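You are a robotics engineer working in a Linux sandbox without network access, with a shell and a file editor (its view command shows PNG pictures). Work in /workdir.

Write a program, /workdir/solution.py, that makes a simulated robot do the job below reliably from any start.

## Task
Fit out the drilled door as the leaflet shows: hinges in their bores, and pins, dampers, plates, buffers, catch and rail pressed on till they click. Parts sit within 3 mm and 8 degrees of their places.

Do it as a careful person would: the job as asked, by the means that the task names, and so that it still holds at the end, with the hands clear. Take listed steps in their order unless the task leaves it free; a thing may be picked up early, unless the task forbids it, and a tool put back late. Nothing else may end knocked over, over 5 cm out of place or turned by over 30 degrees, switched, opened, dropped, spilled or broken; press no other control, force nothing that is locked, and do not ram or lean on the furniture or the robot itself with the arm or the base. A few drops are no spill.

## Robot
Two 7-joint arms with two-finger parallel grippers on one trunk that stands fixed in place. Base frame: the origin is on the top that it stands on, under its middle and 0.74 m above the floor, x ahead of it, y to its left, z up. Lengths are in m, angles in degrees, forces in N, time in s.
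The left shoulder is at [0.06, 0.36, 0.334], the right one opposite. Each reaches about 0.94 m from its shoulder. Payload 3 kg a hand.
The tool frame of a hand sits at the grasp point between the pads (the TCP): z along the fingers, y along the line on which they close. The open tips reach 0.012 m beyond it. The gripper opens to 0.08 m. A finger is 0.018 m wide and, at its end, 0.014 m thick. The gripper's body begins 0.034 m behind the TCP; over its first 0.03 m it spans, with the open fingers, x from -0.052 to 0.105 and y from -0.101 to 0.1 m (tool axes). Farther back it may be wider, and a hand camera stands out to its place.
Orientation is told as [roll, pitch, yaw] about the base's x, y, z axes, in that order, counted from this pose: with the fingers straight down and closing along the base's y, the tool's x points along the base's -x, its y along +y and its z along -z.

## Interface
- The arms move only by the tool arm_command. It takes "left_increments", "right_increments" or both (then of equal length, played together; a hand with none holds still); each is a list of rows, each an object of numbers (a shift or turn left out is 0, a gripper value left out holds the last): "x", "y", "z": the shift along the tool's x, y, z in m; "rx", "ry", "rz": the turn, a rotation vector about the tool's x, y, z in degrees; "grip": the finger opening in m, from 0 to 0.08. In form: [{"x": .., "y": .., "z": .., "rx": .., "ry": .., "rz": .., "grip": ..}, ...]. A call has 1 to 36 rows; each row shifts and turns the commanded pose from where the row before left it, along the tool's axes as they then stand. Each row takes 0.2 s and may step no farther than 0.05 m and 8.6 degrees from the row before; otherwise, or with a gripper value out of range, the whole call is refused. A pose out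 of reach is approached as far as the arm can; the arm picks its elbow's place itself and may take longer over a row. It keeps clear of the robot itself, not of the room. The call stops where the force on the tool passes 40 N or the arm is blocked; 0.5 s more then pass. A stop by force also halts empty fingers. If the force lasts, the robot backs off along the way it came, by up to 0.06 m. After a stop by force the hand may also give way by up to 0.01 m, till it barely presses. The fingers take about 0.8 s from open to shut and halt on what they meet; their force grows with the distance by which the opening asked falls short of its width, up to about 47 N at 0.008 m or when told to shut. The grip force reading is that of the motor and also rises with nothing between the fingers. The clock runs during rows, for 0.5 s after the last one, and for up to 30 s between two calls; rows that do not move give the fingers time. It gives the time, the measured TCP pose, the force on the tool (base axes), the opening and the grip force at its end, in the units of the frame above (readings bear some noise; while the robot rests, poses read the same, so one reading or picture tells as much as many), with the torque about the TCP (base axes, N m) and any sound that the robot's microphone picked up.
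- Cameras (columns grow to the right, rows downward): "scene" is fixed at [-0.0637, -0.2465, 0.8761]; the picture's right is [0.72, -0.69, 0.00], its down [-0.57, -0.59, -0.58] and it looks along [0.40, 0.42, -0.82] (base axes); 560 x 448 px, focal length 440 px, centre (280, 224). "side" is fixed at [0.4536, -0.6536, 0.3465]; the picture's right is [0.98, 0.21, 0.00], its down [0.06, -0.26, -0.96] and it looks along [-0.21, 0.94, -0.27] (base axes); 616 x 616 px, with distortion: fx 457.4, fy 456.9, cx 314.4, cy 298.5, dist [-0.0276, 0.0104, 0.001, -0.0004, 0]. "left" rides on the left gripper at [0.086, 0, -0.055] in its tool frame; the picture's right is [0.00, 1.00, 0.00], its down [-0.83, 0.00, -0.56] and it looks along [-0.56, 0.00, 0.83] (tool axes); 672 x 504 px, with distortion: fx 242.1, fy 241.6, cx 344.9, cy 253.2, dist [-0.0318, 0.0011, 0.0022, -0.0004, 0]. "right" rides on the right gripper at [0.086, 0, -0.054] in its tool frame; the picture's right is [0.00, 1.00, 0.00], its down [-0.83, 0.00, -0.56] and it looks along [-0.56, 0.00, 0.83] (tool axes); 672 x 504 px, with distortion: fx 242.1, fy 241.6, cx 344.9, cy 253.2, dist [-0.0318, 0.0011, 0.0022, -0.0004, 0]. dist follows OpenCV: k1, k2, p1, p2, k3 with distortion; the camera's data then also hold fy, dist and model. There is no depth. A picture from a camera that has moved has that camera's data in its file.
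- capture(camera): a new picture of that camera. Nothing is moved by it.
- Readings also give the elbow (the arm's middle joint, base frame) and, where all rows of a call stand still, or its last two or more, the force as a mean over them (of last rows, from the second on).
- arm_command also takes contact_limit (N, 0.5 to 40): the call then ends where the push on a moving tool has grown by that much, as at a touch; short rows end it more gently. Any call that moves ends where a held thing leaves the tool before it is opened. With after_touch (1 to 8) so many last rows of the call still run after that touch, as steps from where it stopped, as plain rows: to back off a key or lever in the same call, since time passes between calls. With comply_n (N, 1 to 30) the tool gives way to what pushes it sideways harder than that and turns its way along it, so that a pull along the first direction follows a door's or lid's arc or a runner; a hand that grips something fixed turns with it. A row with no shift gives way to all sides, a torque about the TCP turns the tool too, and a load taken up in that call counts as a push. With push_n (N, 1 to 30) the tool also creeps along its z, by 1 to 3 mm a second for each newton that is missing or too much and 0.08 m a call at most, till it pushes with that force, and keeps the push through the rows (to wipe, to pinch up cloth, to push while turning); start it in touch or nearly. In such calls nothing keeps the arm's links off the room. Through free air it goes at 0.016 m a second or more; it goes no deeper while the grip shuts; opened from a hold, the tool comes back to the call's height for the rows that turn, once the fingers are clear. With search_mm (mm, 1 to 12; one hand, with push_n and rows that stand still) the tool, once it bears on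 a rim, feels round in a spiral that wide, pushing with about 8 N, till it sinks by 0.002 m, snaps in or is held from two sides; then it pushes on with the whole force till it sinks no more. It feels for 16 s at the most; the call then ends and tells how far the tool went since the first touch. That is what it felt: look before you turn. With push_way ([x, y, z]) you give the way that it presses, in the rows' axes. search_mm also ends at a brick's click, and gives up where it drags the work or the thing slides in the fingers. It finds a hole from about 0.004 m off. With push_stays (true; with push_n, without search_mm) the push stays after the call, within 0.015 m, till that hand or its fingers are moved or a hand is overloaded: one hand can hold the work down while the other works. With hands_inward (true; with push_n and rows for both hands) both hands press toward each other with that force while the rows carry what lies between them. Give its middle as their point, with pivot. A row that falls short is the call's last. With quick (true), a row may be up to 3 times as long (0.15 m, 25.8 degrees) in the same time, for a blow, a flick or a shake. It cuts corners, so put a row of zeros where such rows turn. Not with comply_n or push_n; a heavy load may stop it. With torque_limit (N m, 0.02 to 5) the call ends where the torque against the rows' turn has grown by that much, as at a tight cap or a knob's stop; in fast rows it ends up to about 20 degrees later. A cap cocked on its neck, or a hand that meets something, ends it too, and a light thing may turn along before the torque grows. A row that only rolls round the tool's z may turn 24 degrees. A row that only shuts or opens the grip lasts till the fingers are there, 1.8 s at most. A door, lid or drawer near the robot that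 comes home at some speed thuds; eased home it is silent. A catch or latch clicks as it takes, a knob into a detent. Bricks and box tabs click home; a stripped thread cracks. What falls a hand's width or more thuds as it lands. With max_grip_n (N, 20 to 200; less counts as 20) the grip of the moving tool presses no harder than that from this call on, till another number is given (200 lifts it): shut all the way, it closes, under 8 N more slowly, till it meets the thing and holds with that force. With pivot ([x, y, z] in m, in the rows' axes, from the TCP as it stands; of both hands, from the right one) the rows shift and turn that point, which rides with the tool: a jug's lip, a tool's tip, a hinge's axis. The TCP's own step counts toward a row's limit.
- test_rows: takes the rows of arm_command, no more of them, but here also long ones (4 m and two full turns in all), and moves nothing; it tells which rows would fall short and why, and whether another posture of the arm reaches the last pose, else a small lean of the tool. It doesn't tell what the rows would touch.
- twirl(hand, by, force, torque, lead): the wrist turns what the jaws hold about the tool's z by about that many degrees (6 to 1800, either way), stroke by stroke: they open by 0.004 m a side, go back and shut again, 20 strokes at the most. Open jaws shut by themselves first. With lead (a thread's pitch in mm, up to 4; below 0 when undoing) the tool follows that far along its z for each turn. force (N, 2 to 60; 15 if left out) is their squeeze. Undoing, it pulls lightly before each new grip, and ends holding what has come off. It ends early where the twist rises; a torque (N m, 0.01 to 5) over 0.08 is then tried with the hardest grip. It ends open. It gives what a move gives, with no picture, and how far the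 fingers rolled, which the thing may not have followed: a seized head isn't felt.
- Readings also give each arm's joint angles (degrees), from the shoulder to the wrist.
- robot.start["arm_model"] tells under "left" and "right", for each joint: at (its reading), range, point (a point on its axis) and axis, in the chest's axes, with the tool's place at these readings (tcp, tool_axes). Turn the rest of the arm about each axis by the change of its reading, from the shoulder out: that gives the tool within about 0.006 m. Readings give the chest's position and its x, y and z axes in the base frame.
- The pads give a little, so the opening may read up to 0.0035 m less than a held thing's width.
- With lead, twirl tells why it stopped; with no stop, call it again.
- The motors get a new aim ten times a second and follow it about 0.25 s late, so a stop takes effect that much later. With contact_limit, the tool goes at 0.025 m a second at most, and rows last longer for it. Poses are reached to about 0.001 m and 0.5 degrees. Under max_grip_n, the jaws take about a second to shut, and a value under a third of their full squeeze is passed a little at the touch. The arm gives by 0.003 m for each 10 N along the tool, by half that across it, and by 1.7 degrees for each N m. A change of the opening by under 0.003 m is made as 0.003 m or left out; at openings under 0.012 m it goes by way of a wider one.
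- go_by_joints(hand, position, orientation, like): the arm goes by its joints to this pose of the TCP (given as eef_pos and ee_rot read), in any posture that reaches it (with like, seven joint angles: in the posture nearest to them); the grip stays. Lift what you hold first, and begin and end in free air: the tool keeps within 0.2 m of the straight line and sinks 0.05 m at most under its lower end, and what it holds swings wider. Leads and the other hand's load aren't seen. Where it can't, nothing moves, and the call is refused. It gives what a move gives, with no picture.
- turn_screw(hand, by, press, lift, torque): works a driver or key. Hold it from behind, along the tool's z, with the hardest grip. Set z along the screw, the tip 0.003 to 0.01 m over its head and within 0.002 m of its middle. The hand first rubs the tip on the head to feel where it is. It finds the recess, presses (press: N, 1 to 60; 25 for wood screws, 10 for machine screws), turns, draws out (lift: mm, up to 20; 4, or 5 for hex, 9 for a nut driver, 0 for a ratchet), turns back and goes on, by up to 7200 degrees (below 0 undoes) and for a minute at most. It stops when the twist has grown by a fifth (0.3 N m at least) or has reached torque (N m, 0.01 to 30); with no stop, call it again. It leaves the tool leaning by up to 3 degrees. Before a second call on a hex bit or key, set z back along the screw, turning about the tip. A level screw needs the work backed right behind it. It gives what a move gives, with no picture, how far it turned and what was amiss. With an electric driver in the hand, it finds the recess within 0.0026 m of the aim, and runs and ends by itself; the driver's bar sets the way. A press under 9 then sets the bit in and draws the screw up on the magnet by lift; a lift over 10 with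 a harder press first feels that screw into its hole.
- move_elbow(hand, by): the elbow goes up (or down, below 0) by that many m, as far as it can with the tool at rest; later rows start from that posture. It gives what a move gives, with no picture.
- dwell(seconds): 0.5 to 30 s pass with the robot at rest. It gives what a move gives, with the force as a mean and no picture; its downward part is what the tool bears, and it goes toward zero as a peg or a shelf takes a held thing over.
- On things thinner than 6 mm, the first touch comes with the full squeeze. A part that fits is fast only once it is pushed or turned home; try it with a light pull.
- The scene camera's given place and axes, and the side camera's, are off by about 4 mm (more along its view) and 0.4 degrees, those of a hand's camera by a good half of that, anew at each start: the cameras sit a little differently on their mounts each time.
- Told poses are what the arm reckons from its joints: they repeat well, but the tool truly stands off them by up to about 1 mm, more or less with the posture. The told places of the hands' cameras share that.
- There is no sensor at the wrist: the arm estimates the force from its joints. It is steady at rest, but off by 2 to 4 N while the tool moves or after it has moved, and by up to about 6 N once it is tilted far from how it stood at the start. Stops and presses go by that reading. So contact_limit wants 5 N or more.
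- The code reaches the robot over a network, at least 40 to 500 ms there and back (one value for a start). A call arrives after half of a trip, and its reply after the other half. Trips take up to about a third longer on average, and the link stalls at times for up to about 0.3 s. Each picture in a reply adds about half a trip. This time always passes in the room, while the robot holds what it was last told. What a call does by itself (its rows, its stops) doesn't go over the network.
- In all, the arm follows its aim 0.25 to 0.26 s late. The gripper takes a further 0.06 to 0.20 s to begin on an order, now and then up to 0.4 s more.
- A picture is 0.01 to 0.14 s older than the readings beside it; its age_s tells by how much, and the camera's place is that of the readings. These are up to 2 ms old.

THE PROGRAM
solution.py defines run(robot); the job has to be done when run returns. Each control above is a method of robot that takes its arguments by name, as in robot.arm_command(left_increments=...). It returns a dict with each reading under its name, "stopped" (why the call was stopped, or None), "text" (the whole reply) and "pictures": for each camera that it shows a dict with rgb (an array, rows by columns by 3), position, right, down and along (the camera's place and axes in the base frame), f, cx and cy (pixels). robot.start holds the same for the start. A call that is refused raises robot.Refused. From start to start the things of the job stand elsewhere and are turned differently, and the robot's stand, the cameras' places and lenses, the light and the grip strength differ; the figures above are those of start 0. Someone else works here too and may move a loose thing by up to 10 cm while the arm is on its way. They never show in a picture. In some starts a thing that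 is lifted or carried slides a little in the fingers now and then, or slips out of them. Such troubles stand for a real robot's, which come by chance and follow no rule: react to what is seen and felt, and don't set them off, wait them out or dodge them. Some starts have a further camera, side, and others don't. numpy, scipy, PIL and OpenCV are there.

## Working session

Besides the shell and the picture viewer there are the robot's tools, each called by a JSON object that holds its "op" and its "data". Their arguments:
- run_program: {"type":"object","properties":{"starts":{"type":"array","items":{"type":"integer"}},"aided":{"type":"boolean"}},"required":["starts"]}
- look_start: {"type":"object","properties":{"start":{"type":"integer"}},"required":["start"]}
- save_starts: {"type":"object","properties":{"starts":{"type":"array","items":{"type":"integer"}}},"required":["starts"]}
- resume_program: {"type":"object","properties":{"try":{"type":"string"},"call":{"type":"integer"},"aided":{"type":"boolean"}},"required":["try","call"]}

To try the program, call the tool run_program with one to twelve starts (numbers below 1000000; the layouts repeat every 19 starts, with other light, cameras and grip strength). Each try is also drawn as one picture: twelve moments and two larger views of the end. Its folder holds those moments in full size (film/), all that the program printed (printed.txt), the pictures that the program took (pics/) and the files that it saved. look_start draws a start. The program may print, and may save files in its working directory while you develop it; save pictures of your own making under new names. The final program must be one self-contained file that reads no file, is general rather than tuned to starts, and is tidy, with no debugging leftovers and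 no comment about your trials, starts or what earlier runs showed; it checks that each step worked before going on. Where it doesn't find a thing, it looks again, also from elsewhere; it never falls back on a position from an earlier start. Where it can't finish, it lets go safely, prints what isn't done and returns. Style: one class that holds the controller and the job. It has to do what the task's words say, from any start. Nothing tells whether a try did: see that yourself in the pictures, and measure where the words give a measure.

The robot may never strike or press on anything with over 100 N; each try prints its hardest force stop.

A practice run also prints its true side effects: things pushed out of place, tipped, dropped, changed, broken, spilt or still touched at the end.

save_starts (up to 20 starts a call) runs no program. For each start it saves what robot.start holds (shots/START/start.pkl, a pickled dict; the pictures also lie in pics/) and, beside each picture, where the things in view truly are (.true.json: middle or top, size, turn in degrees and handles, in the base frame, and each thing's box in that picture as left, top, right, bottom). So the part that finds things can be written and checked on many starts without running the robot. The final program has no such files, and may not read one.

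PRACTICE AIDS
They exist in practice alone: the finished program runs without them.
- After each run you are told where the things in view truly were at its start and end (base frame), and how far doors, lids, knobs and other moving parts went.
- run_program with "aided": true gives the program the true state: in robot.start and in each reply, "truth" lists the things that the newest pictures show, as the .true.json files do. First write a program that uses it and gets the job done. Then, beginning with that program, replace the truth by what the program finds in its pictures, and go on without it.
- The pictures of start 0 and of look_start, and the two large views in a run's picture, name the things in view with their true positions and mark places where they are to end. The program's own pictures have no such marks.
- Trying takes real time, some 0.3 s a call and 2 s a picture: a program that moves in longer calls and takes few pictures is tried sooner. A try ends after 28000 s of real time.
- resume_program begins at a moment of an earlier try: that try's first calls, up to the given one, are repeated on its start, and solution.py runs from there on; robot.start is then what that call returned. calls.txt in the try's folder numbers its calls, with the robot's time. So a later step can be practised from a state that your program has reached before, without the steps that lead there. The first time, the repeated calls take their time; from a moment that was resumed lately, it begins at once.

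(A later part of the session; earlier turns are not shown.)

```bash
cd /workdir; wc -l dev/src/*.py; ls runs | tail -8
```

```text
  209 dev/src/a_geo.py
  181 dev/src/b_things.py
  299 dev/src/c_vis.py
  878 dev/src/d_ctl.py
 1567 total
009_start3
010_start4
011_start4
012_start11
012_start16
013_start11
014_start11
014_start4
```

```bash
cd /workdir/dev/src; cat a_geo.py b_things.py
```

```text
"""Fits out a drilled cabinet door with two arms, guided by the hand cameras.

Lengths are in mm, angles in degrees, forces in N; poses are 4 x 4 matrices in the base frame.
A solid is a box or cylinder: its pose, with the half sizes and a "round" flag in the last row.
"""
import heapq
from itertools import product
from types import SimpleNamespace as Record

import cv2
import numpy as np
from scipy.spatial.transform import Rotation

X, Y, Z = np.eye(3)


class Setback(Exception):
    """A step did not go as planned and has to be tried afresh."""


# ---------------------------------------------------------------- geometry

def shift(vector):
    vector = np.asarray(vector, float)
    pose = np.tile(np.eye(4), vector.shape[:-1] + (1, 1))
    pose[..., :3, 3] = vector
    return pose


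def turn(axis, angle=1.0):
    vector = np.multiply.outer(angle, axis)
    pose = shift(0 * vector)
    pose[..., :3, :3] = Rotation.from_rotvec(vector.reshape(-1, 3), degrees=True).as_matrix().reshape(
        vector.shape + (3,))
    return pose


def turn_vector(pose):
    return Rotation.from_matrix(pose[..., :3, :3]).as_rotvec(degrees=True)


def put(pose, points):
    return np.asarray(points) @ np.swapaxes(pose[..., :3, :3], -1, -2) + (
        pose[:3, 3] if pose.ndim == 2 else pose[..., None, :3, 3])


def unit(vectors):
    vectors = np.asarray(vectors) + 1e-9
    return vectors / np.linalg.norm(vectors, axis=-1, keepdims=True)


def combine(*stacks):
    """All products of one pose from each stack."""
    poses = np.eye(4)[None]
    for stack in stacks:
        poses = (poses[:, None] @ np.reshape(stack, (-1, 4, 4))).reshape(-1, 4, 4)
    return poses


inv, norm = np.linalg.inv, np.linalg.norm
DOWN = turn(Y, 180)


def box(x0, x1, y0, y1, z0, z1, pose=np.eye(4), is_round=False):
    solid = pose @ shift([(x0 + x1) / 2, (y0 + y1) / 2, (z0 + z1) / 2])
    solid[3] = abs(x1 - x0) / 2, abs(y1 - y0) / 2, abs(z1 - z0) / 2, is_round
    return solid


def cylinder(radius, z0, z1, pose=np.eye(4)):
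    return box(-radius, radius, -radius, radius, z0, z1, pose, True)


def place(pose, solids):
    frames = np.array(solids)
    frames[..., 3, :] = 0, 0, 0, 1
    placed = pose[..., None, :, :] @ frames
    placed[..., 3, :] = np.asarray(solids)[..., 3, :]
    return placed


def grown(solids, margin):
    solids = np.array(solids)
    solids[..., 3, :3] += margin
    return solids


def clearance(bodies, obstacles, far=20.0):
    """The gap between each body (a stack of solids) and the obstacles, by separating axes."""
    a, b = bodies.reshape(-1, 4, 4), np.reshape(obstacles, (-1, 4, 4))
    gaps = np.full(len(a), far)
    if len(a):
        size_a, size_b = ((abs(s[:, :3, :3]) * s[:, 3:, :3]).sum(2) for s in (a, b))
        low, high = (a[:, :3, 3] - size_a).min(0) - far, (a[:, :3, 3] + size_a).max(0) + far
        near = ((b[:, :3, 3] + size_b > low) & (b[:, :3, 3] - size_b < high)).all(1)
        b, size_b = b[near], size_b[near]
        i, j = np.nonzero(np.logical_and.reduce(
            [abs(a[:, k, 3:] - b[:, k, 3]) - size_a[:, k:k + 1] - size_b[:, k] < far for k in range(3)]))
        for start in range(0, len(i), 20000):
            chunk = slice(start, start + 20000)
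            np.minimum.at(gaps, i[chunk], separation(a[i[chunk]], b[j[chunk]]))
    return gaps.reshape(bodies.shape[:-2]).min(-1)


def separation(a, b):
    apart = (a[:, :3, 3] - b[:, :3, 3])[:, None]
    u, v = a[:, :3, :3].transpose(0, 2, 1), b[:, :3, :3].transpose(0, 2, 1)
    radial = [apart - w[:, 2:] * (apart * w[:, 2:]).sum(2, keepdims=True) for w in (u, v)]
    axes = unit(np.concatenate([u, v, np.cross(u[:, :, None], v[:, None]).reshape(-1, 9, 3), *radial], 1))
    gap = abs((axes * apart).sum(2))
    for s in (a, b):
        x, y, z = np.moveaxis(abs(axes @ s[:, :3, :3]) * s[:, 3:, :3], 2, 0)
        gap -= z + np.where(s[:, 3, 3:] > 0, np.hypot(x, y), x + y)
    return gap.max(1)


def blocked(points, eye, solids):
    """Which points have one of the solids between them and the eye."""
    solids = np.reshape(solids, (-1, 4, 4))
    half = solids[:, 3:, :3] - 0.1
    start = (points - solids[:, None, :3, 3]) @ solids[:, :3, :3]
    ray = (eye - points) @ solids[:, :3, :3] + 1e-9
    first, last = (-half * np.sign(ray) - start) / ray, (half * np.sign(ray) - start) / ray
    r = solids[:, 3, 3] > 0
    a, b = (ray[r, :, :2] ** 2).sum(2), (start[r, :, :2] * ray[r, :, :2]).sum(2)
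    root = np.sqrt(np.maximum(b * b - a * ((start[r, :, :2] ** 2).sum(2) - half[r, :, 0] ** 2), 0))
    first[r, :, :2], last[r, :, :2] = ((-b - root) / a)[..., None], ((-b + root) / a)[..., None]
    return (np.minimum(last.min(2), 1) > np.maximum(first.max(2), 0) + 1e-5).any(0)


# ---------------------------------------------------------------- the robot

UPPER_ARM, FOREARM, HAND = np.array([[82.5, 0, 316], [-82.5, 0, 384], [-88, 0, 207]])
ACROSS = turn(X, 90)
PALM = np.array([
    box(-21, 21, -104, 104, -60, -32), box(-34, 34, -106, 106, -140, -56), box(-55, -20, -23, 23, -83, -36),
    box(-18, 18, -17, 17, -19, 13, shift([88, 0, -65]) @ turn(Y, -34)), box(30, 85, -10, 10, -100, -68),
    cylinder(52, -295, -100)])
SPREAD = 7
FINGERS = np.array([box(-width, width, 0, side * thickness, z0, z1) for side in (1, -1)
                    for width, thickness, z0, z1 in ((9, 14.5, -2, 12), (10, 21, -14, -2), (11, 27, -34, -14))])


def fingers(opening):
    solids = np.tile(FINGERS, np.shape(opening) + (1, 1, 1))
    solids[..., 1, 3] += np.multiply.outer(opening, np.sign(FINGERS[:, 1, 3])) / 2
    return solids


def hand_solids(opening):
    return np.concatenate([fingers(opening), PALM])


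def arm_frames(arm, joints):
    """The frames of the shoulder, the upper arm, the forearm, the wrist and the tool."""
    q = np.moveaxis(joints * arm.signs, -1, 0)
    shoulder = shift(arm.shoulder) @ turn(Z, q[0])
    upper = shoulder @ turn(Y, q[1]) @ turn(Z, q[2])
    fore = upper @ shift(UPPER_ARM) @ turn(Y, q[3])
    wrist = fore @ shift(FOREARM) @ turn(Z, q[4]) @ turn(Y, q[5])
    return shoulder, upper, fore, wrist, wrist @ shift(HAND) @ turn(Z, q[6])


def arm_solids(arm, joints):
    """The solids of the upper arm, those of the forearm, and the tool's pose."""
    shoulder, upper, fore, wrist, tool = arm_frames(arm, joints)
    upper = [place(shoulder, [cylinder(60, -125, 125, ACROSS)]),
             place(upper, [cylinder(65, 0, 290), cylinder(65, -115, 115, shift(UPPER_ARM) @ ACROSS)])]
    lower = [place(fore, [cylinder(65, 60, 384, shift([-82.5, 0, 0]))]), place(wrist, [cylinder(58, -130, 130, ACROSS)])]
    return np.concatenate(upper, -3), np.concatenate(lower, -3), tool


def postures(arm, poses):
    """For each tool pose, the joint angles of many postures that reach it and the strain of each."""
    q7 = np.arange(arm.limits[6, 0] + 4, arm.limits[6, 1], 6.0) * arm.signs[6]
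    wrist = poses[:, None] @ turn(Z, -q7)
    reach = ((poses[:, None, None, :3, 3] - arm.shoulder) @ wrist[..., :3, :3])[..., 0, :] - HAND
    a, b = norm(UPPER_ARM), norm(FOREARM)
    lean_a, lean_b = np.arctan2(UPPER_ARM[0], UPPER_ARM[2]), np.arctan2(FOREARM[0], FOREARM[2])
    with np.errstate(invalid="ignore"):
        q4 = lean_a - lean_b + np.arccos(((reach ** 2).sum(-1) - a * a - b * b) / (2 * a * b))
        x, z = a * np.sin(lean_a - q4) + FOREARM[0], a * np.cos(lean_a - q4) + FOREARM[2]
        q5 = np.arcsin(-reach[..., 1] / x)
    i, j = np.nonzero(np.isfinite(q5))
    q5 = np.stack([q5[i, j], np.pi - q5[i, j]], 1)
    q6 = np.arctan2(x[i, j, None] * np.cos(q5), z[i, j, None]) - np.arctan2(reach[i, j, :1], reach[i, j, 2:])
    q4, q5, q6 = np.degrees(np.broadcast_arrays(q4[i, j, None], q5, q6))
    upper = wrist[i, j, None] @ turn(Y, -q6) @ turn(Z, -q5) @ turn(Y, -q4)
    q1, q2, q3 = np.degrees([np.arctan2(upper[..., 1, 2], upper[..., 0, 2]), np.arccos(np.clip(upper[..., 2, 2], -1, 1)),
                             np.arctan2(upper[..., 2, 1], -upper[..., 2, 0])])
    found = np.stack([q1, q2, q3, q4, q5, q6, 0 * q1 + q7[j, None]], -1)
    found = np.concatenate([found, found * [1, -1, 1, 1, 1, 1, 1] + [180, 0, 180, 0, 0, 0, 0]], 1) * arm.signs
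    middle, span = arm.limits.mean(1), np.diff(arm.limits)[:, 0] / 2
    found = (found - middle + 180) % 360 - 180 + middle
    room = span - abs(found - middle)
    elbow_drop = np.tile(1 - upper[..., 2, :3] @ UPPER_ARM / a, 2)
    load = (3 * np.exp(-np.maximum(room, 0) / [12, 8, 12, 6, 12, 10, 12]).sum(-1) + 1.5 * elbow_drop
            + 3 * np.exp((30 - found[..., 3]) / 8) + (found[..., 4] / 110) ** 2)
    joints, strain = np.zeros((len(poses), len(q7), 4, 7)), np.full((len(poses), len(q7), 4), np.inf)
    joints[i, j], strain[i, j] = found, np.where(room.min(-1) > 3, load, np.inf)
    return joints.reshape(-1, 4 * len(q7), 7), strain.reshape(-1, 4 * len(q7))


def best_postures(arm, poses, near, pull=0.003):
    """The easiest posture for each pose, drawn towards the joint angles near, and its cost."""
    joints, cost = postures(arm, poses)
    cost = cost + pull * norm(joints - np.reshape(near, (-1, 1, 7)), axis=2)
    best = np.arange(len(poses)), cost.argmin(1)
    return joints[best], cost[best]
from a_geo import *


# ---------------------------------------------------------------- the things

def at(x=0.0, y=0.0, z=0.0):
    return shift([x, y, z])


def line(a, b, step):
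    """Edge samples: rows of point, direction and length."""
    a, b = np.array([a, b], float)
    count = max(1, round(norm(b - a) / step))
    points = a + np.outer((np.arange(count) + 0.5) / count, b - a)
    return np.c_[points, np.tile(np.r_[unit(b - a), norm(b - a) / count], (count, 1))]


def ring(radius, pose, step=1.5):
    count = max(12, round(2 * np.pi * radius / step))
    spokes = pose @ turn(Z, np.arange(count) * 360 / count) @ shift(radius * X)
    return np.c_[spokes[:, :3, 3], spokes[:, :3, 1], np.full(count, 2 * np.pi * radius / count)]


def rectangle(x, y, pose, step=1.5):
    corners = put(pose, [[x, y, 0], [-x, y, 0], [-x, -y, 0], [x, -y, 0]])
    return np.vstack([line(corners[i - 1], corners[i], step) for i in range(4)])


def shape(name, solids, marks=(), step=1.5, unseen=(), spots=(), rests=(), shaft=0, pinches=(), presses=None,
          turns=1, travel=0):
    """A rigid thing's model.

    Marks are edges beside those of the solids; unseen solids have no edges. Spots are (point, the way
    it faces, tint). Rests are the directions that can point down when it lies loose. It looks the same
    in so many turns about its z, and goes home by travel from where it first meets its seat.
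    """
    edges = list(marks)
    for solid in solids:
        pose, (x, y, z, is_round) = np.r_[solid[:3], [[0, 0, 0, 1]]], solid[3]
        for end in (pose @ at(z=z), pose @ at(z=-z)):
            edges.append(ring(x, end, step) if is_round else rectangle(x, y, end, step))
        if not is_round:
            edges += [line(*put(pose, [[a, b, -z], [a, b, z]]), step) for a in (x, -x) for b in (y, -y)]
    edges = np.vstack(edges)
    middle = (edges[:, :3].min(0) + edges[:, :3].max(0)) / 2
    every_solid = np.array([*solids, *unseen])
    return Record(name=name, solids=every_solid, turned=[s for s in solids if s[3, 3]], edges=edges, step=step,
                  middle=middle, radius=norm(edges[:, :3] - middle, axis=1).max(), spots=spots, rests=rests,
                  shaft=shaft, travel=travel or shaft, symmetry=turn(Z, np.arange(turns) * 360 / turns), presses=presses,
                  grasps=np.concatenate([grasps(every_solid, *pinch) for pinch in pinches]) if pinches else None)


GRASP = np.dtype([("pose", float, (4, 4)), ("width", float), ("opening", float), ("use", int), ("cost", float)])
MOVING, PASSING, FITTING, DRAGGING = range(4)
ON_X, ON_Z = turn(Z, 90), turn(X, 90)


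def listed(poses, width, opening, cost, use=MOVING):
    found = np.zeros(len(poses), GRASP)
    found["pose"], found["width"], found["opening"], found["use"], found["cost"] = poses, width, opening, use, cost
    return found


def grasps(solids, pinch, width, use, cost=0.0):
    """The ways to close the fingers on a point along the y of the pinch, and what they are good for."""
    on_pad = np.array([[x, 0, z] for x in (0, 5.5, -5.5) for z in (8.5, 3.5)])
    poses = combine(pinch, turn(Z, [0, 180]), turn(Y, np.arange(0, 360, 15)), shift(-on_pad))
    found = listed(poses, width, width + SPREAD, cost + np.tile(0.08 * abs(on_pad).sum(1), 48), use)
    way_in = place(at(z=-12), hand_solids(width + SPREAD))
    return found[clearance(place(poses, np.concatenate([hand_solids(width + 4), way_in])), solids, 2.0) > 1.4]


def pushes(spot, opening, leans=()):
    """The ways to set the fingertips on a spot that faces up: squarely, or leaning with their edge on it."""
    poses, costs = [DOWN], [0]
    for lean, beyond, side in product(leans, (0, 2.5, 5), (1, -1)):
        poses.append(at(side * beyond) @ DOWN @ turn(Y, side * lean) @ at(side * 9))
        costs.append(0.3 + beyond * lean / 50 + 0.3 * (beyond == 0))
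    return listed(combine(spot, turn(Z, [0, 180]), poses, at(z=-12)), opening, opening, costs * 2)


def rough_grasps(form, pose, traits):
    """Grasps of a part at this pose, each by its yaw, pitch, roll, the part's place on the pads and the play."""
    yaw, pitch, roll, across, depth, play = traits.T
    tools = turn(Z, yaw) @ DOWN @ turn(Y, pitch) @ turn(X, roll)
    tools = inv(pose) @ shift(put(pose, form.middle + 2 * Z * (form.shaft > 0))) @ tools
    solids = place(inv(tools), form.solids)
    x, y, z = np.moveaxis(abs(solids[..., 1, :3]) * solids[..., 3, :3], 2, 0)
    half = z + np.where(solids[..., 3, 3] > 0, np.hypot(x, y), x + y)
    low, high = (solids[..., 1, 3] - half).min(1), (solids[..., 1, 3] + half).max(1)
    cost = (0.03 * across ** 2 + 0.015 * depth ** 2 + 0.1 * (high - low - np.min(high - low)) + (roll / 12) ** 2
            + 0.15 * (SPREAD - play) ** 2 + 100 * (high - low > 70))
    return listed(tools @ shift(np.c_[-across, (low + high) / 2, -depth]), high - low, high - low + play, cost)


def tight_grasps(form, pose, obstacles, random):
    """Breeds grasps from all sides that fit into a tight place; they are only good for moving the part."""
    low, high = np.array([[-180, -40, -20, -6.5, 3, 3], [180, 45, 20, 6.5, 10, SPREAD]])
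    traits = random.uniform(low, high, (3000, 6))
    for scatter in 0.15, 0.1, 0.07, 0.05, 0.03, 0.02:
        found = rough_grasps(form, pose, traits)
        tools, hands = pose @ found["pose"], hands_of(found)
        gap = np.min([clearance(place(tools @ at(z=z), hands), obstacles, 3.0) for z in (0, -20)], 0)
        gap = np.minimum(gap, clearance(place(found["pose"], PALM[:3]), form.solids, 5.0) - 2)
        order = np.argsort(0.25 * found["cost"] + (traits[:, 1] / 70) ** 2 - gap - np.minimum(gap, 1))
        best = np.concatenate([order[(traits[order, 0] + 180) // 20 == sector][:5] for sector in range(18)])
        traits = traits[best] + random.normal(0, scatter, (14, len(best), 6)) * np.r_[60, (high - low)[1:]]
        traits = np.clip(traits.reshape(-1, 6), low, high)
    return found[gap > 0]


def hands_of(grasps, margin=0):
    """The solids of the open hand for each grasp, with a margin round the palm."""
    return np.concatenate([fingers(grasps["opening"]), np.tile(grown(PALM, margin), (len(grasps), 1, 1, 1))], 1)


DARK, ORANGE, BLUE = range(3)


def peg(name, shaft_radius, shaft, head_radius, length, tint, marks=()):
    return shape(name, [cylinder(shaft_radius, 2.5, shaft), cylinder(head_radius, shaft, length)], marks, step=1.0,
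                 unseen=[cylinder(shaft_radius / 2, 0, 2.5)], rests=(-Z, Z, X), shaft=shaft, turns=24,
                 spots=[([0, 0, z], 0 * Z, tint) for z in (4, shaft, shaft + 3)],
                 pinches=[(at(z=length - 3.5), 2 * head_radius, FITTING), (at(z=shaft - 5), 2 * shaft_radius, PASSING),
                          (at(z=shaft - 6.3), 2 * shaft_radius, PASSING, 0.4)],
                 presses=pushes(at(z=length), 0, (1, 6, 12, 20, 27)))


TABLE = box(-300, 900, -1000, 1000, -100, 0)
TRUNK = [cylinder(48, 0, 95), box(-95, 62, -40, 40, 90, 122), cylinder(28, 0, 900, at(z=100) @ turn(Y, -14.5))]
BOARD = shape("board", [box(-135, 135, -254, -226, 0, 16), box(-85, 85, -329, -301, 0, 16),
                        box(-140, -112, -329, -301, 0, 16)],
              [ring(3.8 if x < 50 else 2.7, at(x, -240, 16)) for x in range(-115, 116, 46)]
              + [ring(4.8, at(-126, -315, 16)), rectangle(153, 378, at(), 4), rectangle(155, 380, at(z=-9), 4)],
              step=4, unseen=[box(-155, 155, -380, 380, -9, 0)])
DOOR = shape("door", [box(-110, 110, -180, 180, -18, 0)],
             [ring(radius, at(x, y * side)) for x, y, radius in (
                 (87.5, 105, 17.3), (81.5, 129, 3.8), (81.5, 81, 3.8), (-25, 64, 3.7), (-90, 155, 2.5))
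              for side in (1, -1)] + [ring(4.8, at(-88))], step=4)
SHEET = turn(Y, -60)
LEAFLET = shape("leaflet", [box(8, 305, -210, 210, -1, 0, SHEET)],
                [rectangle(43.5, y, SHEET @ at(x, side * y), 4) for x, y, side in (
                    (58.5, 100.5, 1), (58.5, 100.5, -1), (232.5, 100.5, 1), (232.5, 100.5, -1), (145.5, 50.2, 1),
                    (145.5, 50.2, -1))] + [rectangle(34, 56, SHEET @ at(53, -101), 2)],
                step=8, unseen=[box(0, 305, -210, 210, -150, -1, SHEET)])

HINGE = shape(
    "hinge", [cylinder(17, 0, 12), box(-15, 2, -33, 33, 12, 13.5), box(-4, 16, -10, 10, 13.5, 22),
              box(3, 15, -8, 8, 22, 70)],
    [ring(4, at(-6, y, 13.5)) for y in (24, -24)] + [ring(2.75, at(3, 0, z) @ turn(Y, 90)) for z in (33, 57)],
    rests=(-Z, [1, 0, 0.035], [-1, 0, 0.3], [0.7, 0.7, 0.1], [0.7, -0.7, 0.1], [-0.5, 0.75, 0.4], [-0.5, -0.75, 0.4]),
    pinches=[(at(9, 0, 60), 16, FITTING), (at(9, 0, 60) @ ON_X, 12, FITTING, 0.5), (at(9, 0, 34), 16, PASSING),
             (at(9, 0, 34) @ ON_X, 12, PASSING), (at(0, 0, 6), 34, PASSING, 1)], travel=12)
DAMPER = shape(
    "damper", [box(-8.75, 8.75, -10.75, 10.75, 0, 22), box(-21.75, -8.75, -8.5, 8.5, 0, 21)],
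    [rectangle(6.15, 8.15, at(z=z)) for z in (0, 22)] + [ring(4.75, at(-15.5, 0, 21))],
    spots=[([-15.5, 0, 21], Z, BLUE)] * 4 + [([0, 0, 22], Z, DARK), ([0, 0, 0], -Z, DARK)],
    rests=(-Z, Z, X, -X, Y, -Y), travel=48, presses=pushes(at(z=22), 18.5),
    pinches=[(at(0, 0, 16), 21.5, FITTING), (at(-6.5, 0, 17) @ ON_X, 30.5, FITTING, 1), (at(0, 0, 4.5), 21.5, PASSING),
             (at(-15, 0, 10.5), 17, PASSING), (at(-6.5, 0, 4.5) @ ON_X, 30.5, PASSING), (at(-5, 0, 11) @ ON_Z, 22, PASSING)])
PLATE = shape(
    "plate", [box(-8.75, 8.75, -10.75, 10.75, 0, 24), box(8.75, 11.75, -26, 26, 6, 22)],
    [rectangle(6.15, 8.15, at(z=z)) for z in (0, 24)] + [ring(3, at(8.75, y, 14) @ turn(Y, 90)) for y in (18.5, -18.5)],
    spots=[([0, 0, 24], Z, DARK), ([0, 0, 0], -Z, DARK)] * 2,
    rests=(-Z, Z, X, -X, [-0.66, 0.75, 0], [-0.66, -0.75, 0]), travel=26, presses=pushes(at(z=24), 18.5),
    pinches=[(at(-2.5, 0, 18.5), 21.5, FITTING), (at(1.5, 0, 17) @ ON_X, 20.5, FITTING), (at(-2.5, 0, 4.5), 21.5, PASSING),
             (at(-2.5, 0, 12) @ ON_Z, 24, PASSING)] + [(at(10.25, y, 14) @ ON_X, 3, PASSING, 1) for y in (20, -20)])
PIN = peg("pin", 3.5, 12, 6, 22, DARK)
BUFFER = peg("buffer", 2.5, 9, 7, 20, ORANGE)
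CATCH = peg("catch", 4.5, 10, 9, 22, BLUE, [ring(5.8, at(z=22), 1)])
RAIL = shape(
    "rail", [cylinder(6, -82, 82, at(z=45) @ ACROSS)] + [
        cylinder(radius, z0, z1, at(y=y)) for y in (64, -64) for radius, z0, z1 in ((3.5, 0, 11), (5.2, 11, 40))],
    step=2.5, rests=(-Z, X, -X), shaft=11, turns=2, presses=pushes(at(z=51) @ ON_X, 0),
    pinches=[(at(z=45) @ ON_X, 12, FITTING), (at(0, 64, 26) @ ON_X, 10.4, PASSING), (at(0, 64, 26), 10.4, PASSING)])
SMALL_PARTS = (HINGE, DAMPER, PLATE, PIN, BUFFER, CATCH)

CUPS = [at(87.5, y, -12) for y in (105, -105)]
SEATS = ([(HINGE, cup) for cup in CUPS] + [(PIN, cup @ at(-6, y, 1.5)) for cup in CUPS for y in (24, -24)]
         + [(DAMPER, cup @ at(9, 0, 22)) for cup in CUPS] + [(PLATE, cup @ at(9, 0, 44)) for cup in CUPS]
         + [(BUFFER, at(-90, y, -9)) for y in (155, -155)] + [(CATCH, at(-88, 0, -10)), (RAIL, at(-25, 0, -11))])
```

```bash
cd /workdir/dev/src; cat c_vis.py
```

```text
from b_things import *


# ---------------------------------------------------------------- seeing

def make_view(picture, correction, screens):
    axes = Rotation.from_matrix(np.transpose([picture[key] for key in ("right", "down", "along")])).as_rotvec(degrees=True)
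    told = shift(1000 * np.array(picture["position"])) @ turn(axes)
    rgb = picture["rgb"].astype(np.float32)
    smooth = cv2.GaussianBlur(np.log(rgb + 25), (0, 0), 0.9)
    du, dv = (cv2.Sobel(smooth, -1, *order, scale=1 / 8) for order in ((1, 0), (0, 1)))
    tensor = np.dstack([(du * du - dv * dv).mean(2), (2 * du * dv).mean(2)])
    white = np.median(rgb[-50:], axis=(0, 1))
    red, green, blue = np.moveaxis(cv2.GaussianBlur(rgb, (0, 0), 0.7) * (white.mean() / white) + 8, 2, 0)
    hue, tinge = np.log(red / blue), np.log(green * green / red / blue)
    tints = np.dstack([np.minimum((80 - green) / 20, (0.3 - tinge) / 0.15) - np.maximum(abs(hue) - 0.3, 0) * 5,
                       (hue - 0.55) / 0.35, np.minimum(-hue - 0.35, np.log(blue / green)) / 0.25]).clip(0, 1)
    return Record(told=told, pose=told @ correction, rgb=rgb, tensor=tensor, tints=tints, screens=screens,
                  noise=np.sqrt(np.median(norm(tensor, axis=2))), distortion=picture.get("dist", np.zeros(5)),
                  focus=np.array([picture["f"], picture.get("fy", picture["f"])]),
                  centre=np.array([picture["cx"], picture["cy"]]))


def project(view, points):
    local = (points - view.pose[:3, 3]) @ view.pose[:3, :3]
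    x, y = np.moveaxis(np.clip(local[..., :2] / np.maximum(local[..., 2:], 1e-3), -2, 2), -1, 0)
    k1, k2, p1, p2, k3 = view.distortion
    r = x * x + y * y
    gain = 1 + r * (k1 + r * (k2 + r * k3))
    return np.stack([x * gain + 2 * p1 * x * y + p2 * (r + 2 * x * x),
                     y * gain + 2 * p2 * x * y + p1 * (r + 2 * y * y)], -1) * view.focus + view.centre


def sample(image, pixels):
    return cv2.remap(image, pixels.astype(np.float32), None, cv2.INTER_LINEAR)


def in_sight(view, points, screens):
    pixels = project(view, points)
    inside = ((pixels > 6) & (pixels < np.array(view.rgb.shape[1::-1]) - 7)).all(-1)
    eye, screens = view.pose[:3, 3], np.concatenate([view.screens, np.reshape(screens, (-1, 4, 4))])
    if inside.any():
        middle = points[inside].mean(0)
        spread, way = norm(points[inside] - middle, axis=1).max(), eye - middle
        along = np.clip((screens[:, :3, 3] - middle) @ way / (way @ way), 0, 1)[:, None]
        near = norm(screens[:, :3, 3] - middle - along * way, axis=1) < spread + norm(screens[:, 3, :3], axis=1)
        inside[inside] = ~blocked(points[inside], eye, screens[near])
    return inside


def outline(form, poses, view, screens, every=1):
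    """The edge samples of a shape at several poses, and which of them the view shows."""
    eyes = put(inv(poses), view.pose[None, :3, 3])
    edges = [np.broadcast_to(form.edges, (len(poses),) + form.edges.shape)]
    for solid in form.turned:
        x, y, _ = np.moveaxis((eyes - solid[:3, 3]) @ solid[:3, :3], 2, 0)
        flank = line(*np.outer([-1, 1], solid[:3, 2] * solid[3, 2]) + solid[:3, 3], form.step)
        for side in (1, -1):
            angle = np.arctan2(y, x) + side * np.arccos(np.minimum(1, solid[3, 0] / np.hypot(x, y)))
            offset = solid[3, 0] * np.stack([np.cos(angle), np.sin(angle)], 2) @ solid[:3, :2].T
            edges.append(flank + np.pad(offset, ((0, 0), (0, 0), (0, 4))))
    edges = np.concatenate(edges, 1)[:, ::every]
    own = edges[..., :3].reshape(-1, 3)
    shown = ~blocked(own, np.repeat(eyes[:, 0], edges.shape[1], 0), form.solids).reshape(edges.shape[:2])
    points, ways = put(poses, edges[..., :3]), edges[..., 3:6] @ poses[:, :3, :3].transpose(0, 2, 1)
    shown[shown] = in_sight(view, points[shown], screens)
    pixels = project(view, points)
    normals = unit((project(view, points + ways / 2) - pixels)[..., ::-1] * [1, -1])
    lengths = every * edges[..., 6] * norm(np.cross(ways, unit(view.pose[:3, 3] - points)), axis=2)
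    return points, pixels, normals, lengths * shown


def nearest_edges(view, pixels, normals, sigma):
    """For each sample, the offset in pixels of the likeliest picture edge, and the trust in it."""
    steps = np.arange(-2.5 * sigma - 1, 2.5 * sigma + 1.01, 0.5)
    tensor = sample(view.tensor, pixels[:, None] + steps[:, None] * normals[:, None])
    energy = norm(tensor, axis=2) + 1e-12
    u, v = normals.T[..., None]
    aligned = np.maximum((tensor[..., 0] * (u * u - v * v) + tensor[..., 1] * 2 * u * v) / energy, 0)[:, 1:-1]
    before, peak, after = np.sqrt([energy[:, :-2], energy[:, 1:-1], energy[:, 2:]])
    offset = steps[1:-1] + np.clip((before - after) / np.minimum(before - 2 * peak + after, -1e-9) / 4, -0.5, 0.5)
    trust = ((peak >= before) & (peak > after)) * aligned ** 2 * np.exp(-(offset / sigma) ** 2 / 2) / (
        1 + (3 * view.noise / peak) ** 2)
    best = np.arange(len(pixels)), trust.argmax(1)
    return offset[best], trust[best]


def fit(form, pose, views, screens, slack=(20, 20, 20, 30, 30, 30), sigmas=(3, 2, 1.5, 1.2, 1, 0.8, 0.8),
        axes=np.eye(4), calibrate=False):
    """Moves a shape onto the edges in the views.

    Slack is how far it is expected to shift and turn along the axes. With calibrate, the mounting
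    of the camera is corrected too. Gives the pose, and the matched and the visible edge length.
    """
    stiffness = 1 / np.square(tuple(slack) + ((4, 4, 6, 0.6, 0.6, 0.6) if calibrate else (1e-4,) * 6))
    total, axes = np.zeros(12), axes[:3, :3]
    for sigma in sigmas:
        pivot = put(pose, form.middle)
        matrix, pull, matched, visible = np.diag(stiffness), -stiffness * total, 0, 0
        for view in views:
            edges = outline(form, pose[None], view, screens)
            points, pixels, normals, lengths = (part[edges[3] > 0] for part in edges)
            if len(points):
                offset, trust = nearest_edges(view, pixels, normals, sigma)
                slope = 10 * ((project(view, points + np.eye(3)[:, None] / 10) - pixels) * normals).sum(2).T
                rows = np.c_[slope @ axes, np.radians(np.cross(points - pivot, slope)) @ axes,
                             -slope @ view.pose[:3, :3],
                             -np.radians(np.cross(points - view.pose[:3, 3], slope)) @ view.pose[:3, :3]]
                matrix += rows.T @ (rows * trust[:, None])
                pull += rows.T @ (trust * offset)
                matched, visible = matched + trust @ lengths, visible + lengths.sum()
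        change = np.linalg.solve(matrix, pull)
        total += change
        pose = shift(pivot + axes @ change[:3]) @ turn(axes @ change[3:6]) @ shift(-pivot) @ pose
        for view in views if calibrate else ():
            view.pose = view.pose @ shift(change[6:9]) @ turn(change[9:])
    return pose, matched, visible


def colouring(form, poses, view, screens, nudges=np.zeros((1, 2))):
    """How well the tints in the view agree with the shape's spots, for each pose and each nudge in pixels."""
    score = np.zeros((len(poses), len(nudges)))
    for point, facing, tint in form.spots:
        points = put(poses, [point])[:, 0]
        faces = (poses[:, :3, :3] @ facing * unit(view.pose[:3, 3] - points)).sum(1) >= 0.25 * norm(facing)
        seen = sample(view.tints, project(view, points)[:, None] + nudges)[..., tint]
        score += (faces & in_sight(view, points, screens))[:, None] * 24 * (seen - 0.65)
    return score


def sharpness(view, point):
    """The view's pixels per mm at a point."""
    return view.focus[0] / norm(view.pose[:3, 3] - point)


def sweep(form, poses, shifts, views, screens, tolerance):
    """A coarse score for each of the poses, moved by each of the small shifts."""
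    middle, scores = put(poses, [form.middle]).mean((0, 1)), 0
    for view in views:
        _, pixels, normals, lengths = outline(form, poses, view, screens, every=1 + len(form.edges) // 130)
        nudges = project(view, middle + shifts) - project(view, middle)
        energy = norm(view.tensor, axis=2) + 1e-12
        strength = energy / (energy + (5 * view.noise) ** 2)
        angle = np.arctan2(view.tensor[..., 1], view.tensor[..., 0])
        size = 2 * int(tolerance * sharpness(view, middle) / 2 + 0.5) + 1
        maps = np.array([cv2.blur(cv2.dilate(strength * np.maximum(np.cos(angle - k * np.pi / 4), 0) ** 2,
                                             np.ones((size, size))), (size, size)) for k in range(8)], np.float32)
        way = np.round(np.arctan2(normals[..., 1], normals[..., 0]) * 8 / np.pi).astype(int) % 8
        i, j = np.nonzero(lengths)
        stride = [1, maps.shape[2]]
        index = way[i, j] * maps[0].size + np.round(pixels[i, j]).astype(int) @ stride
        score = colouring(form, poses, view, screens, nudges)
        for k, nudge in enumerate(np.round(nudges).astype(int) @ stride):
            score[:, k] += np.bincount(i, lengths[i, j] * (maps.take(index + nudge, mode="clip") - 0.45), len(poses))
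        scores = scores + score / len(views)
    return scores


def rating(form, pose, views, screens):
    """How strongly the views speak for a shape at a pose, in mm of edge."""
    total = 0
    for view in views:
        _, pixels, normals, lengths = (part[0] for part in outline(form, pose[None], view, screens))
        total += lengths @ (nearest_edges(view, pixels, normals, 1.3)[1] - 0.3)
        total += colouring(form, pose[None], view, screens).item()
    return total / len(views)


def floor(points, solids):
    """The height of the highest of the upright solids under each point."""
    local = (points - solids[:, None, :3, 3]) @ solids[:, :3, :3]
    under = (abs(local[..., :2]) <= solids[:, 3:, :2]).all(2)
    return (under * (solids[:, 2, 3:] + solids[:, 3, 2:3])).max(0)


def resting_poses(form, spot, supports):
    """Poses in which the shape could rest about a spot: flat, leaning over a step, or stuck in a hole."""
    around = spot + put(turn(Z, np.arange(0, 360, 45)), [[0.8 * form.radius, 0, 0]])[:, 0]
    heights = floor(around, supports)
    downhill = (heights.mean() - heights) @ (around - spot)
    leans = [(np.eye(4), height) for height in np.unique(np.round(np.r_[heights, floor(spot[None], supports)]))]
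    if np.ptp(heights) > 3 and not form.shaft:
        leans.append((turn(unit(np.cross(Z, downhill)), 22), heights.min()))
    groups = []
    for down, (lean, height) in product(form.rests, leans):
        upright = np.eye(4)
        upright[:3, :3] = Rotation.align_vectors([-Z], [down])[0].as_matrix()
        is_round = len(form.turned) == 2 and abs(down[2]) == 1
        poses = lean @ turn(Z, np.arange(0, 1 if is_round else 360, 10.0)) @ upright @ shift(-form.middle)
        lowest = put(poses, form.edges[:, :3])[..., 2].min(1) - 2.5 * (is_round and down[2] < 0)
        groups.append(shift(spot * [1, 1, 0] + np.outer(height - lowest, Z)) @ poses)
        if form.shaft and down[2] == -1 and height > 20:
            groups += [at(z=-depth) @ groups[-1] for depth in (form.shaft / 2, form.shaft)]
    return groups


def recognise(forms, spot, views, supports, screens, reach=12):
    """The likeliest (rating, shape, pose) readings of the thing near a spot, best first."""
    shifts = grid(reach, reach, 2).reshape(-1, 3)
    shifts = shifts[norm(shifts, axis=1) <= reach + 1]
    guesses = []
    for form in forms:
        groups = resting_poses(form, spot, supports)
        scores = sweep(form, np.concatenate(groups), shifts, views, screens, 1.5)
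        best = []
        for poses, score in zip(groups, np.split(scores, np.cumsum([len(poses) for poses in groups]))):
            for _ in range(min(2, len(poses))):
                i, j = np.unravel_index(score.argmax(), score.shape)
                best.append((score[i, j], form, shift(shifts[j]) @ poses[i]))
                score[np.arange(i - 3, i + 4) % len(score)] = -np.inf
        guesses += sorted(best, key=lambda guess: -guess[0])[:6]
    guesses.sort(key=lambda guess: -guess[0])
    readings = []
    for _, form, pose in guesses[:8]:
        pose = fit(form, pose, views, screens, (3, 3, 1.5, 4, 4, 8), (2.5, 2, 1.5, 1.2, 1))[0]
        readings.append((rating(form, pose, views, screens), form, pose))
    return sorted(readings, key=lambda reading: -reading[0])


def without(view, things, screens):
    """A copy of the view that lacks the edges of known things."""
    known = np.zeros(view.tensor.shape, np.float32)
    for thing in things:
        _, pixels, normals, lengths = (part[0] for part in outline(thing.shape, thing.pose[None], view, screens))
        half = 0.7 * thing.shape.step * sharpness(view, thing.pose[:3, 3]) + 1
        for pixel, (u, v) in zip(pixels[lengths > 0], normals[lengths > 0]):
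            ends = np.round([pixel + half * np.array([v, -u]), pixel - half * np.array([v, -u])]).astype(int)
            cv2.line(known, *ends.tolist(), (u * u - v * v, 2 * u * v), 7)
    alike = (known * view.tensor).sum(2, keepdims=True) > 0.5 * norm(view.tensor, axis=2, keepdims=True)
    return Record(**{**vars(view), "tensor": view.tensor * ~alike})


def grid(half_x, half_y, step):
    """A table of level points about the origin."""
    x, y = (step * np.arange(-(half // step), half // step + 1) for half in (half_x, half_y))
    return np.stack(np.meshgrid(x, y, [0.0], indexing="ij"), -1)[:, :, 0]


def locate(form, guess, reach, views, screens):
    """The pose of a large shape that stands within reach of a guess, and the share of its edges that match."""
    poses = combine(shift(grid(*reach, 24)), guess, turn(Z, np.arange(-12, 13, 3)))
    shifts = grid(8, 8, 8).reshape(-1, 3)
    scores = sweep(form, poses, shifts, views, screens, 9)
    fits = [fit(form, shift(shifts[scores[i].argmax()]) @ poses[i], views, screens, (20, 20, 0.001, 0.001, 0.001, 5),
                (5, 5, 4, 3, 2.5, 2, 1.5, 1.5)) for i in np.argsort(-scores.max(1))[:5]]
    pose, matched, visible = max(fits, key=lambda result: result[1])
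    return pose, matched / (visible + 100)


def prominence(points, views, screens):
    """How much each point of a table of points 3 mm apart stands out in all views, by each tint and by edges."""
    total, weights = 0, 0.05
    for view in views:
        energy, way = norm(view.tensor, axis=2), view.pose[:3, 3] - points
        cues = sample(np.dstack([view.tints, energy / (energy + 0.045 ** 2)]), project(view, points))
        weight = (in_sight(view, points.reshape(-1, 3), screens).reshape(way.shape[:2])
                  * (view.focus[0] * way[..., 2] / (way ** 2).sum(2)) ** 2)[..., None]
        total, weights = total + weight * np.sqrt(cv2.GaussianBlur(cues, (0, 0), 1.2)), weights + weight
    cues = (total / weights) ** 2
    return np.dstack([cv2.GaussianBlur(cues[..., :3], (0, 0), 0.8), cv2.GaussianBlur(cues[..., 3], (0, 0), 3.5)])


def clearest(views, point, screens, count):
    """Those of the views that show a point and what is round it best."""
    around = point + grid(8, 8, 8).reshape(-1, 3)
    worth = np.array([in_sight(view, around, screens).mean() * sharpness(view, point)
                      * unit(view.pose[:3, 3] - point)[2] for view in views])
    return [views[i] for i in np.argsort(-worth)[:count] if worth[i] > 0.4 * worth.max()]


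def settled(form, pose):
    """The pose, made to lie flat if it nearly does."""
    for down in form.rests:
        lean = np.cross(pose[:3, :3] @ unit(down), -Z)
        if pose[2, :3] @ unit(down) < -0.995:
            pivot = put(pose, form.middle)
            return shift(pivot) @ turn(np.degrees(lean)) @ shift(-pivot) @ pose
    return pose


def discover(points, ground, views, supports, screens):
    """The (rating, shape, pose) of the small parts that the views show on the given ground."""
    readings = []
    kinds = ([PIN], [BUFFER], [CATCH], [HINGE, DAMPER, PLATE])
    for forms, score, least in zip(kinds, np.moveaxis(prominence(points, views, screens), 2, 0), (0.27, 0.3, 0.15, 0.27)):
        score = score * ground
        peaks = (score == cv2.dilate(score, np.ones((7, 7)))) & (score > least)
        for spot, peak in zip(points[peaks], score[peaks]):
            best = clearest(views, spot, screens, 4)
            found = recognise(forms, spot, best, supports, screens, 0.3 * forms[0].radius + 4)[:1] if best else []
            LOG.append((spot, peak, found and (found[0][0], found[0][1].name)))
            readings += found
    parts = []
    for rated, form, pose in sorted(readings, key=lambda reading: -reading[0]):
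        if rated > 0.9 * form.radius and all(clearance(place(pose, form.solids), place(other_pose, other.solids))
                                             > (-0.5 if other.shaft else 3) for _, other, other_pose in parts):
            parts.append((rated, form, settled(form, pose)))
    return parts
LOG=[]
```

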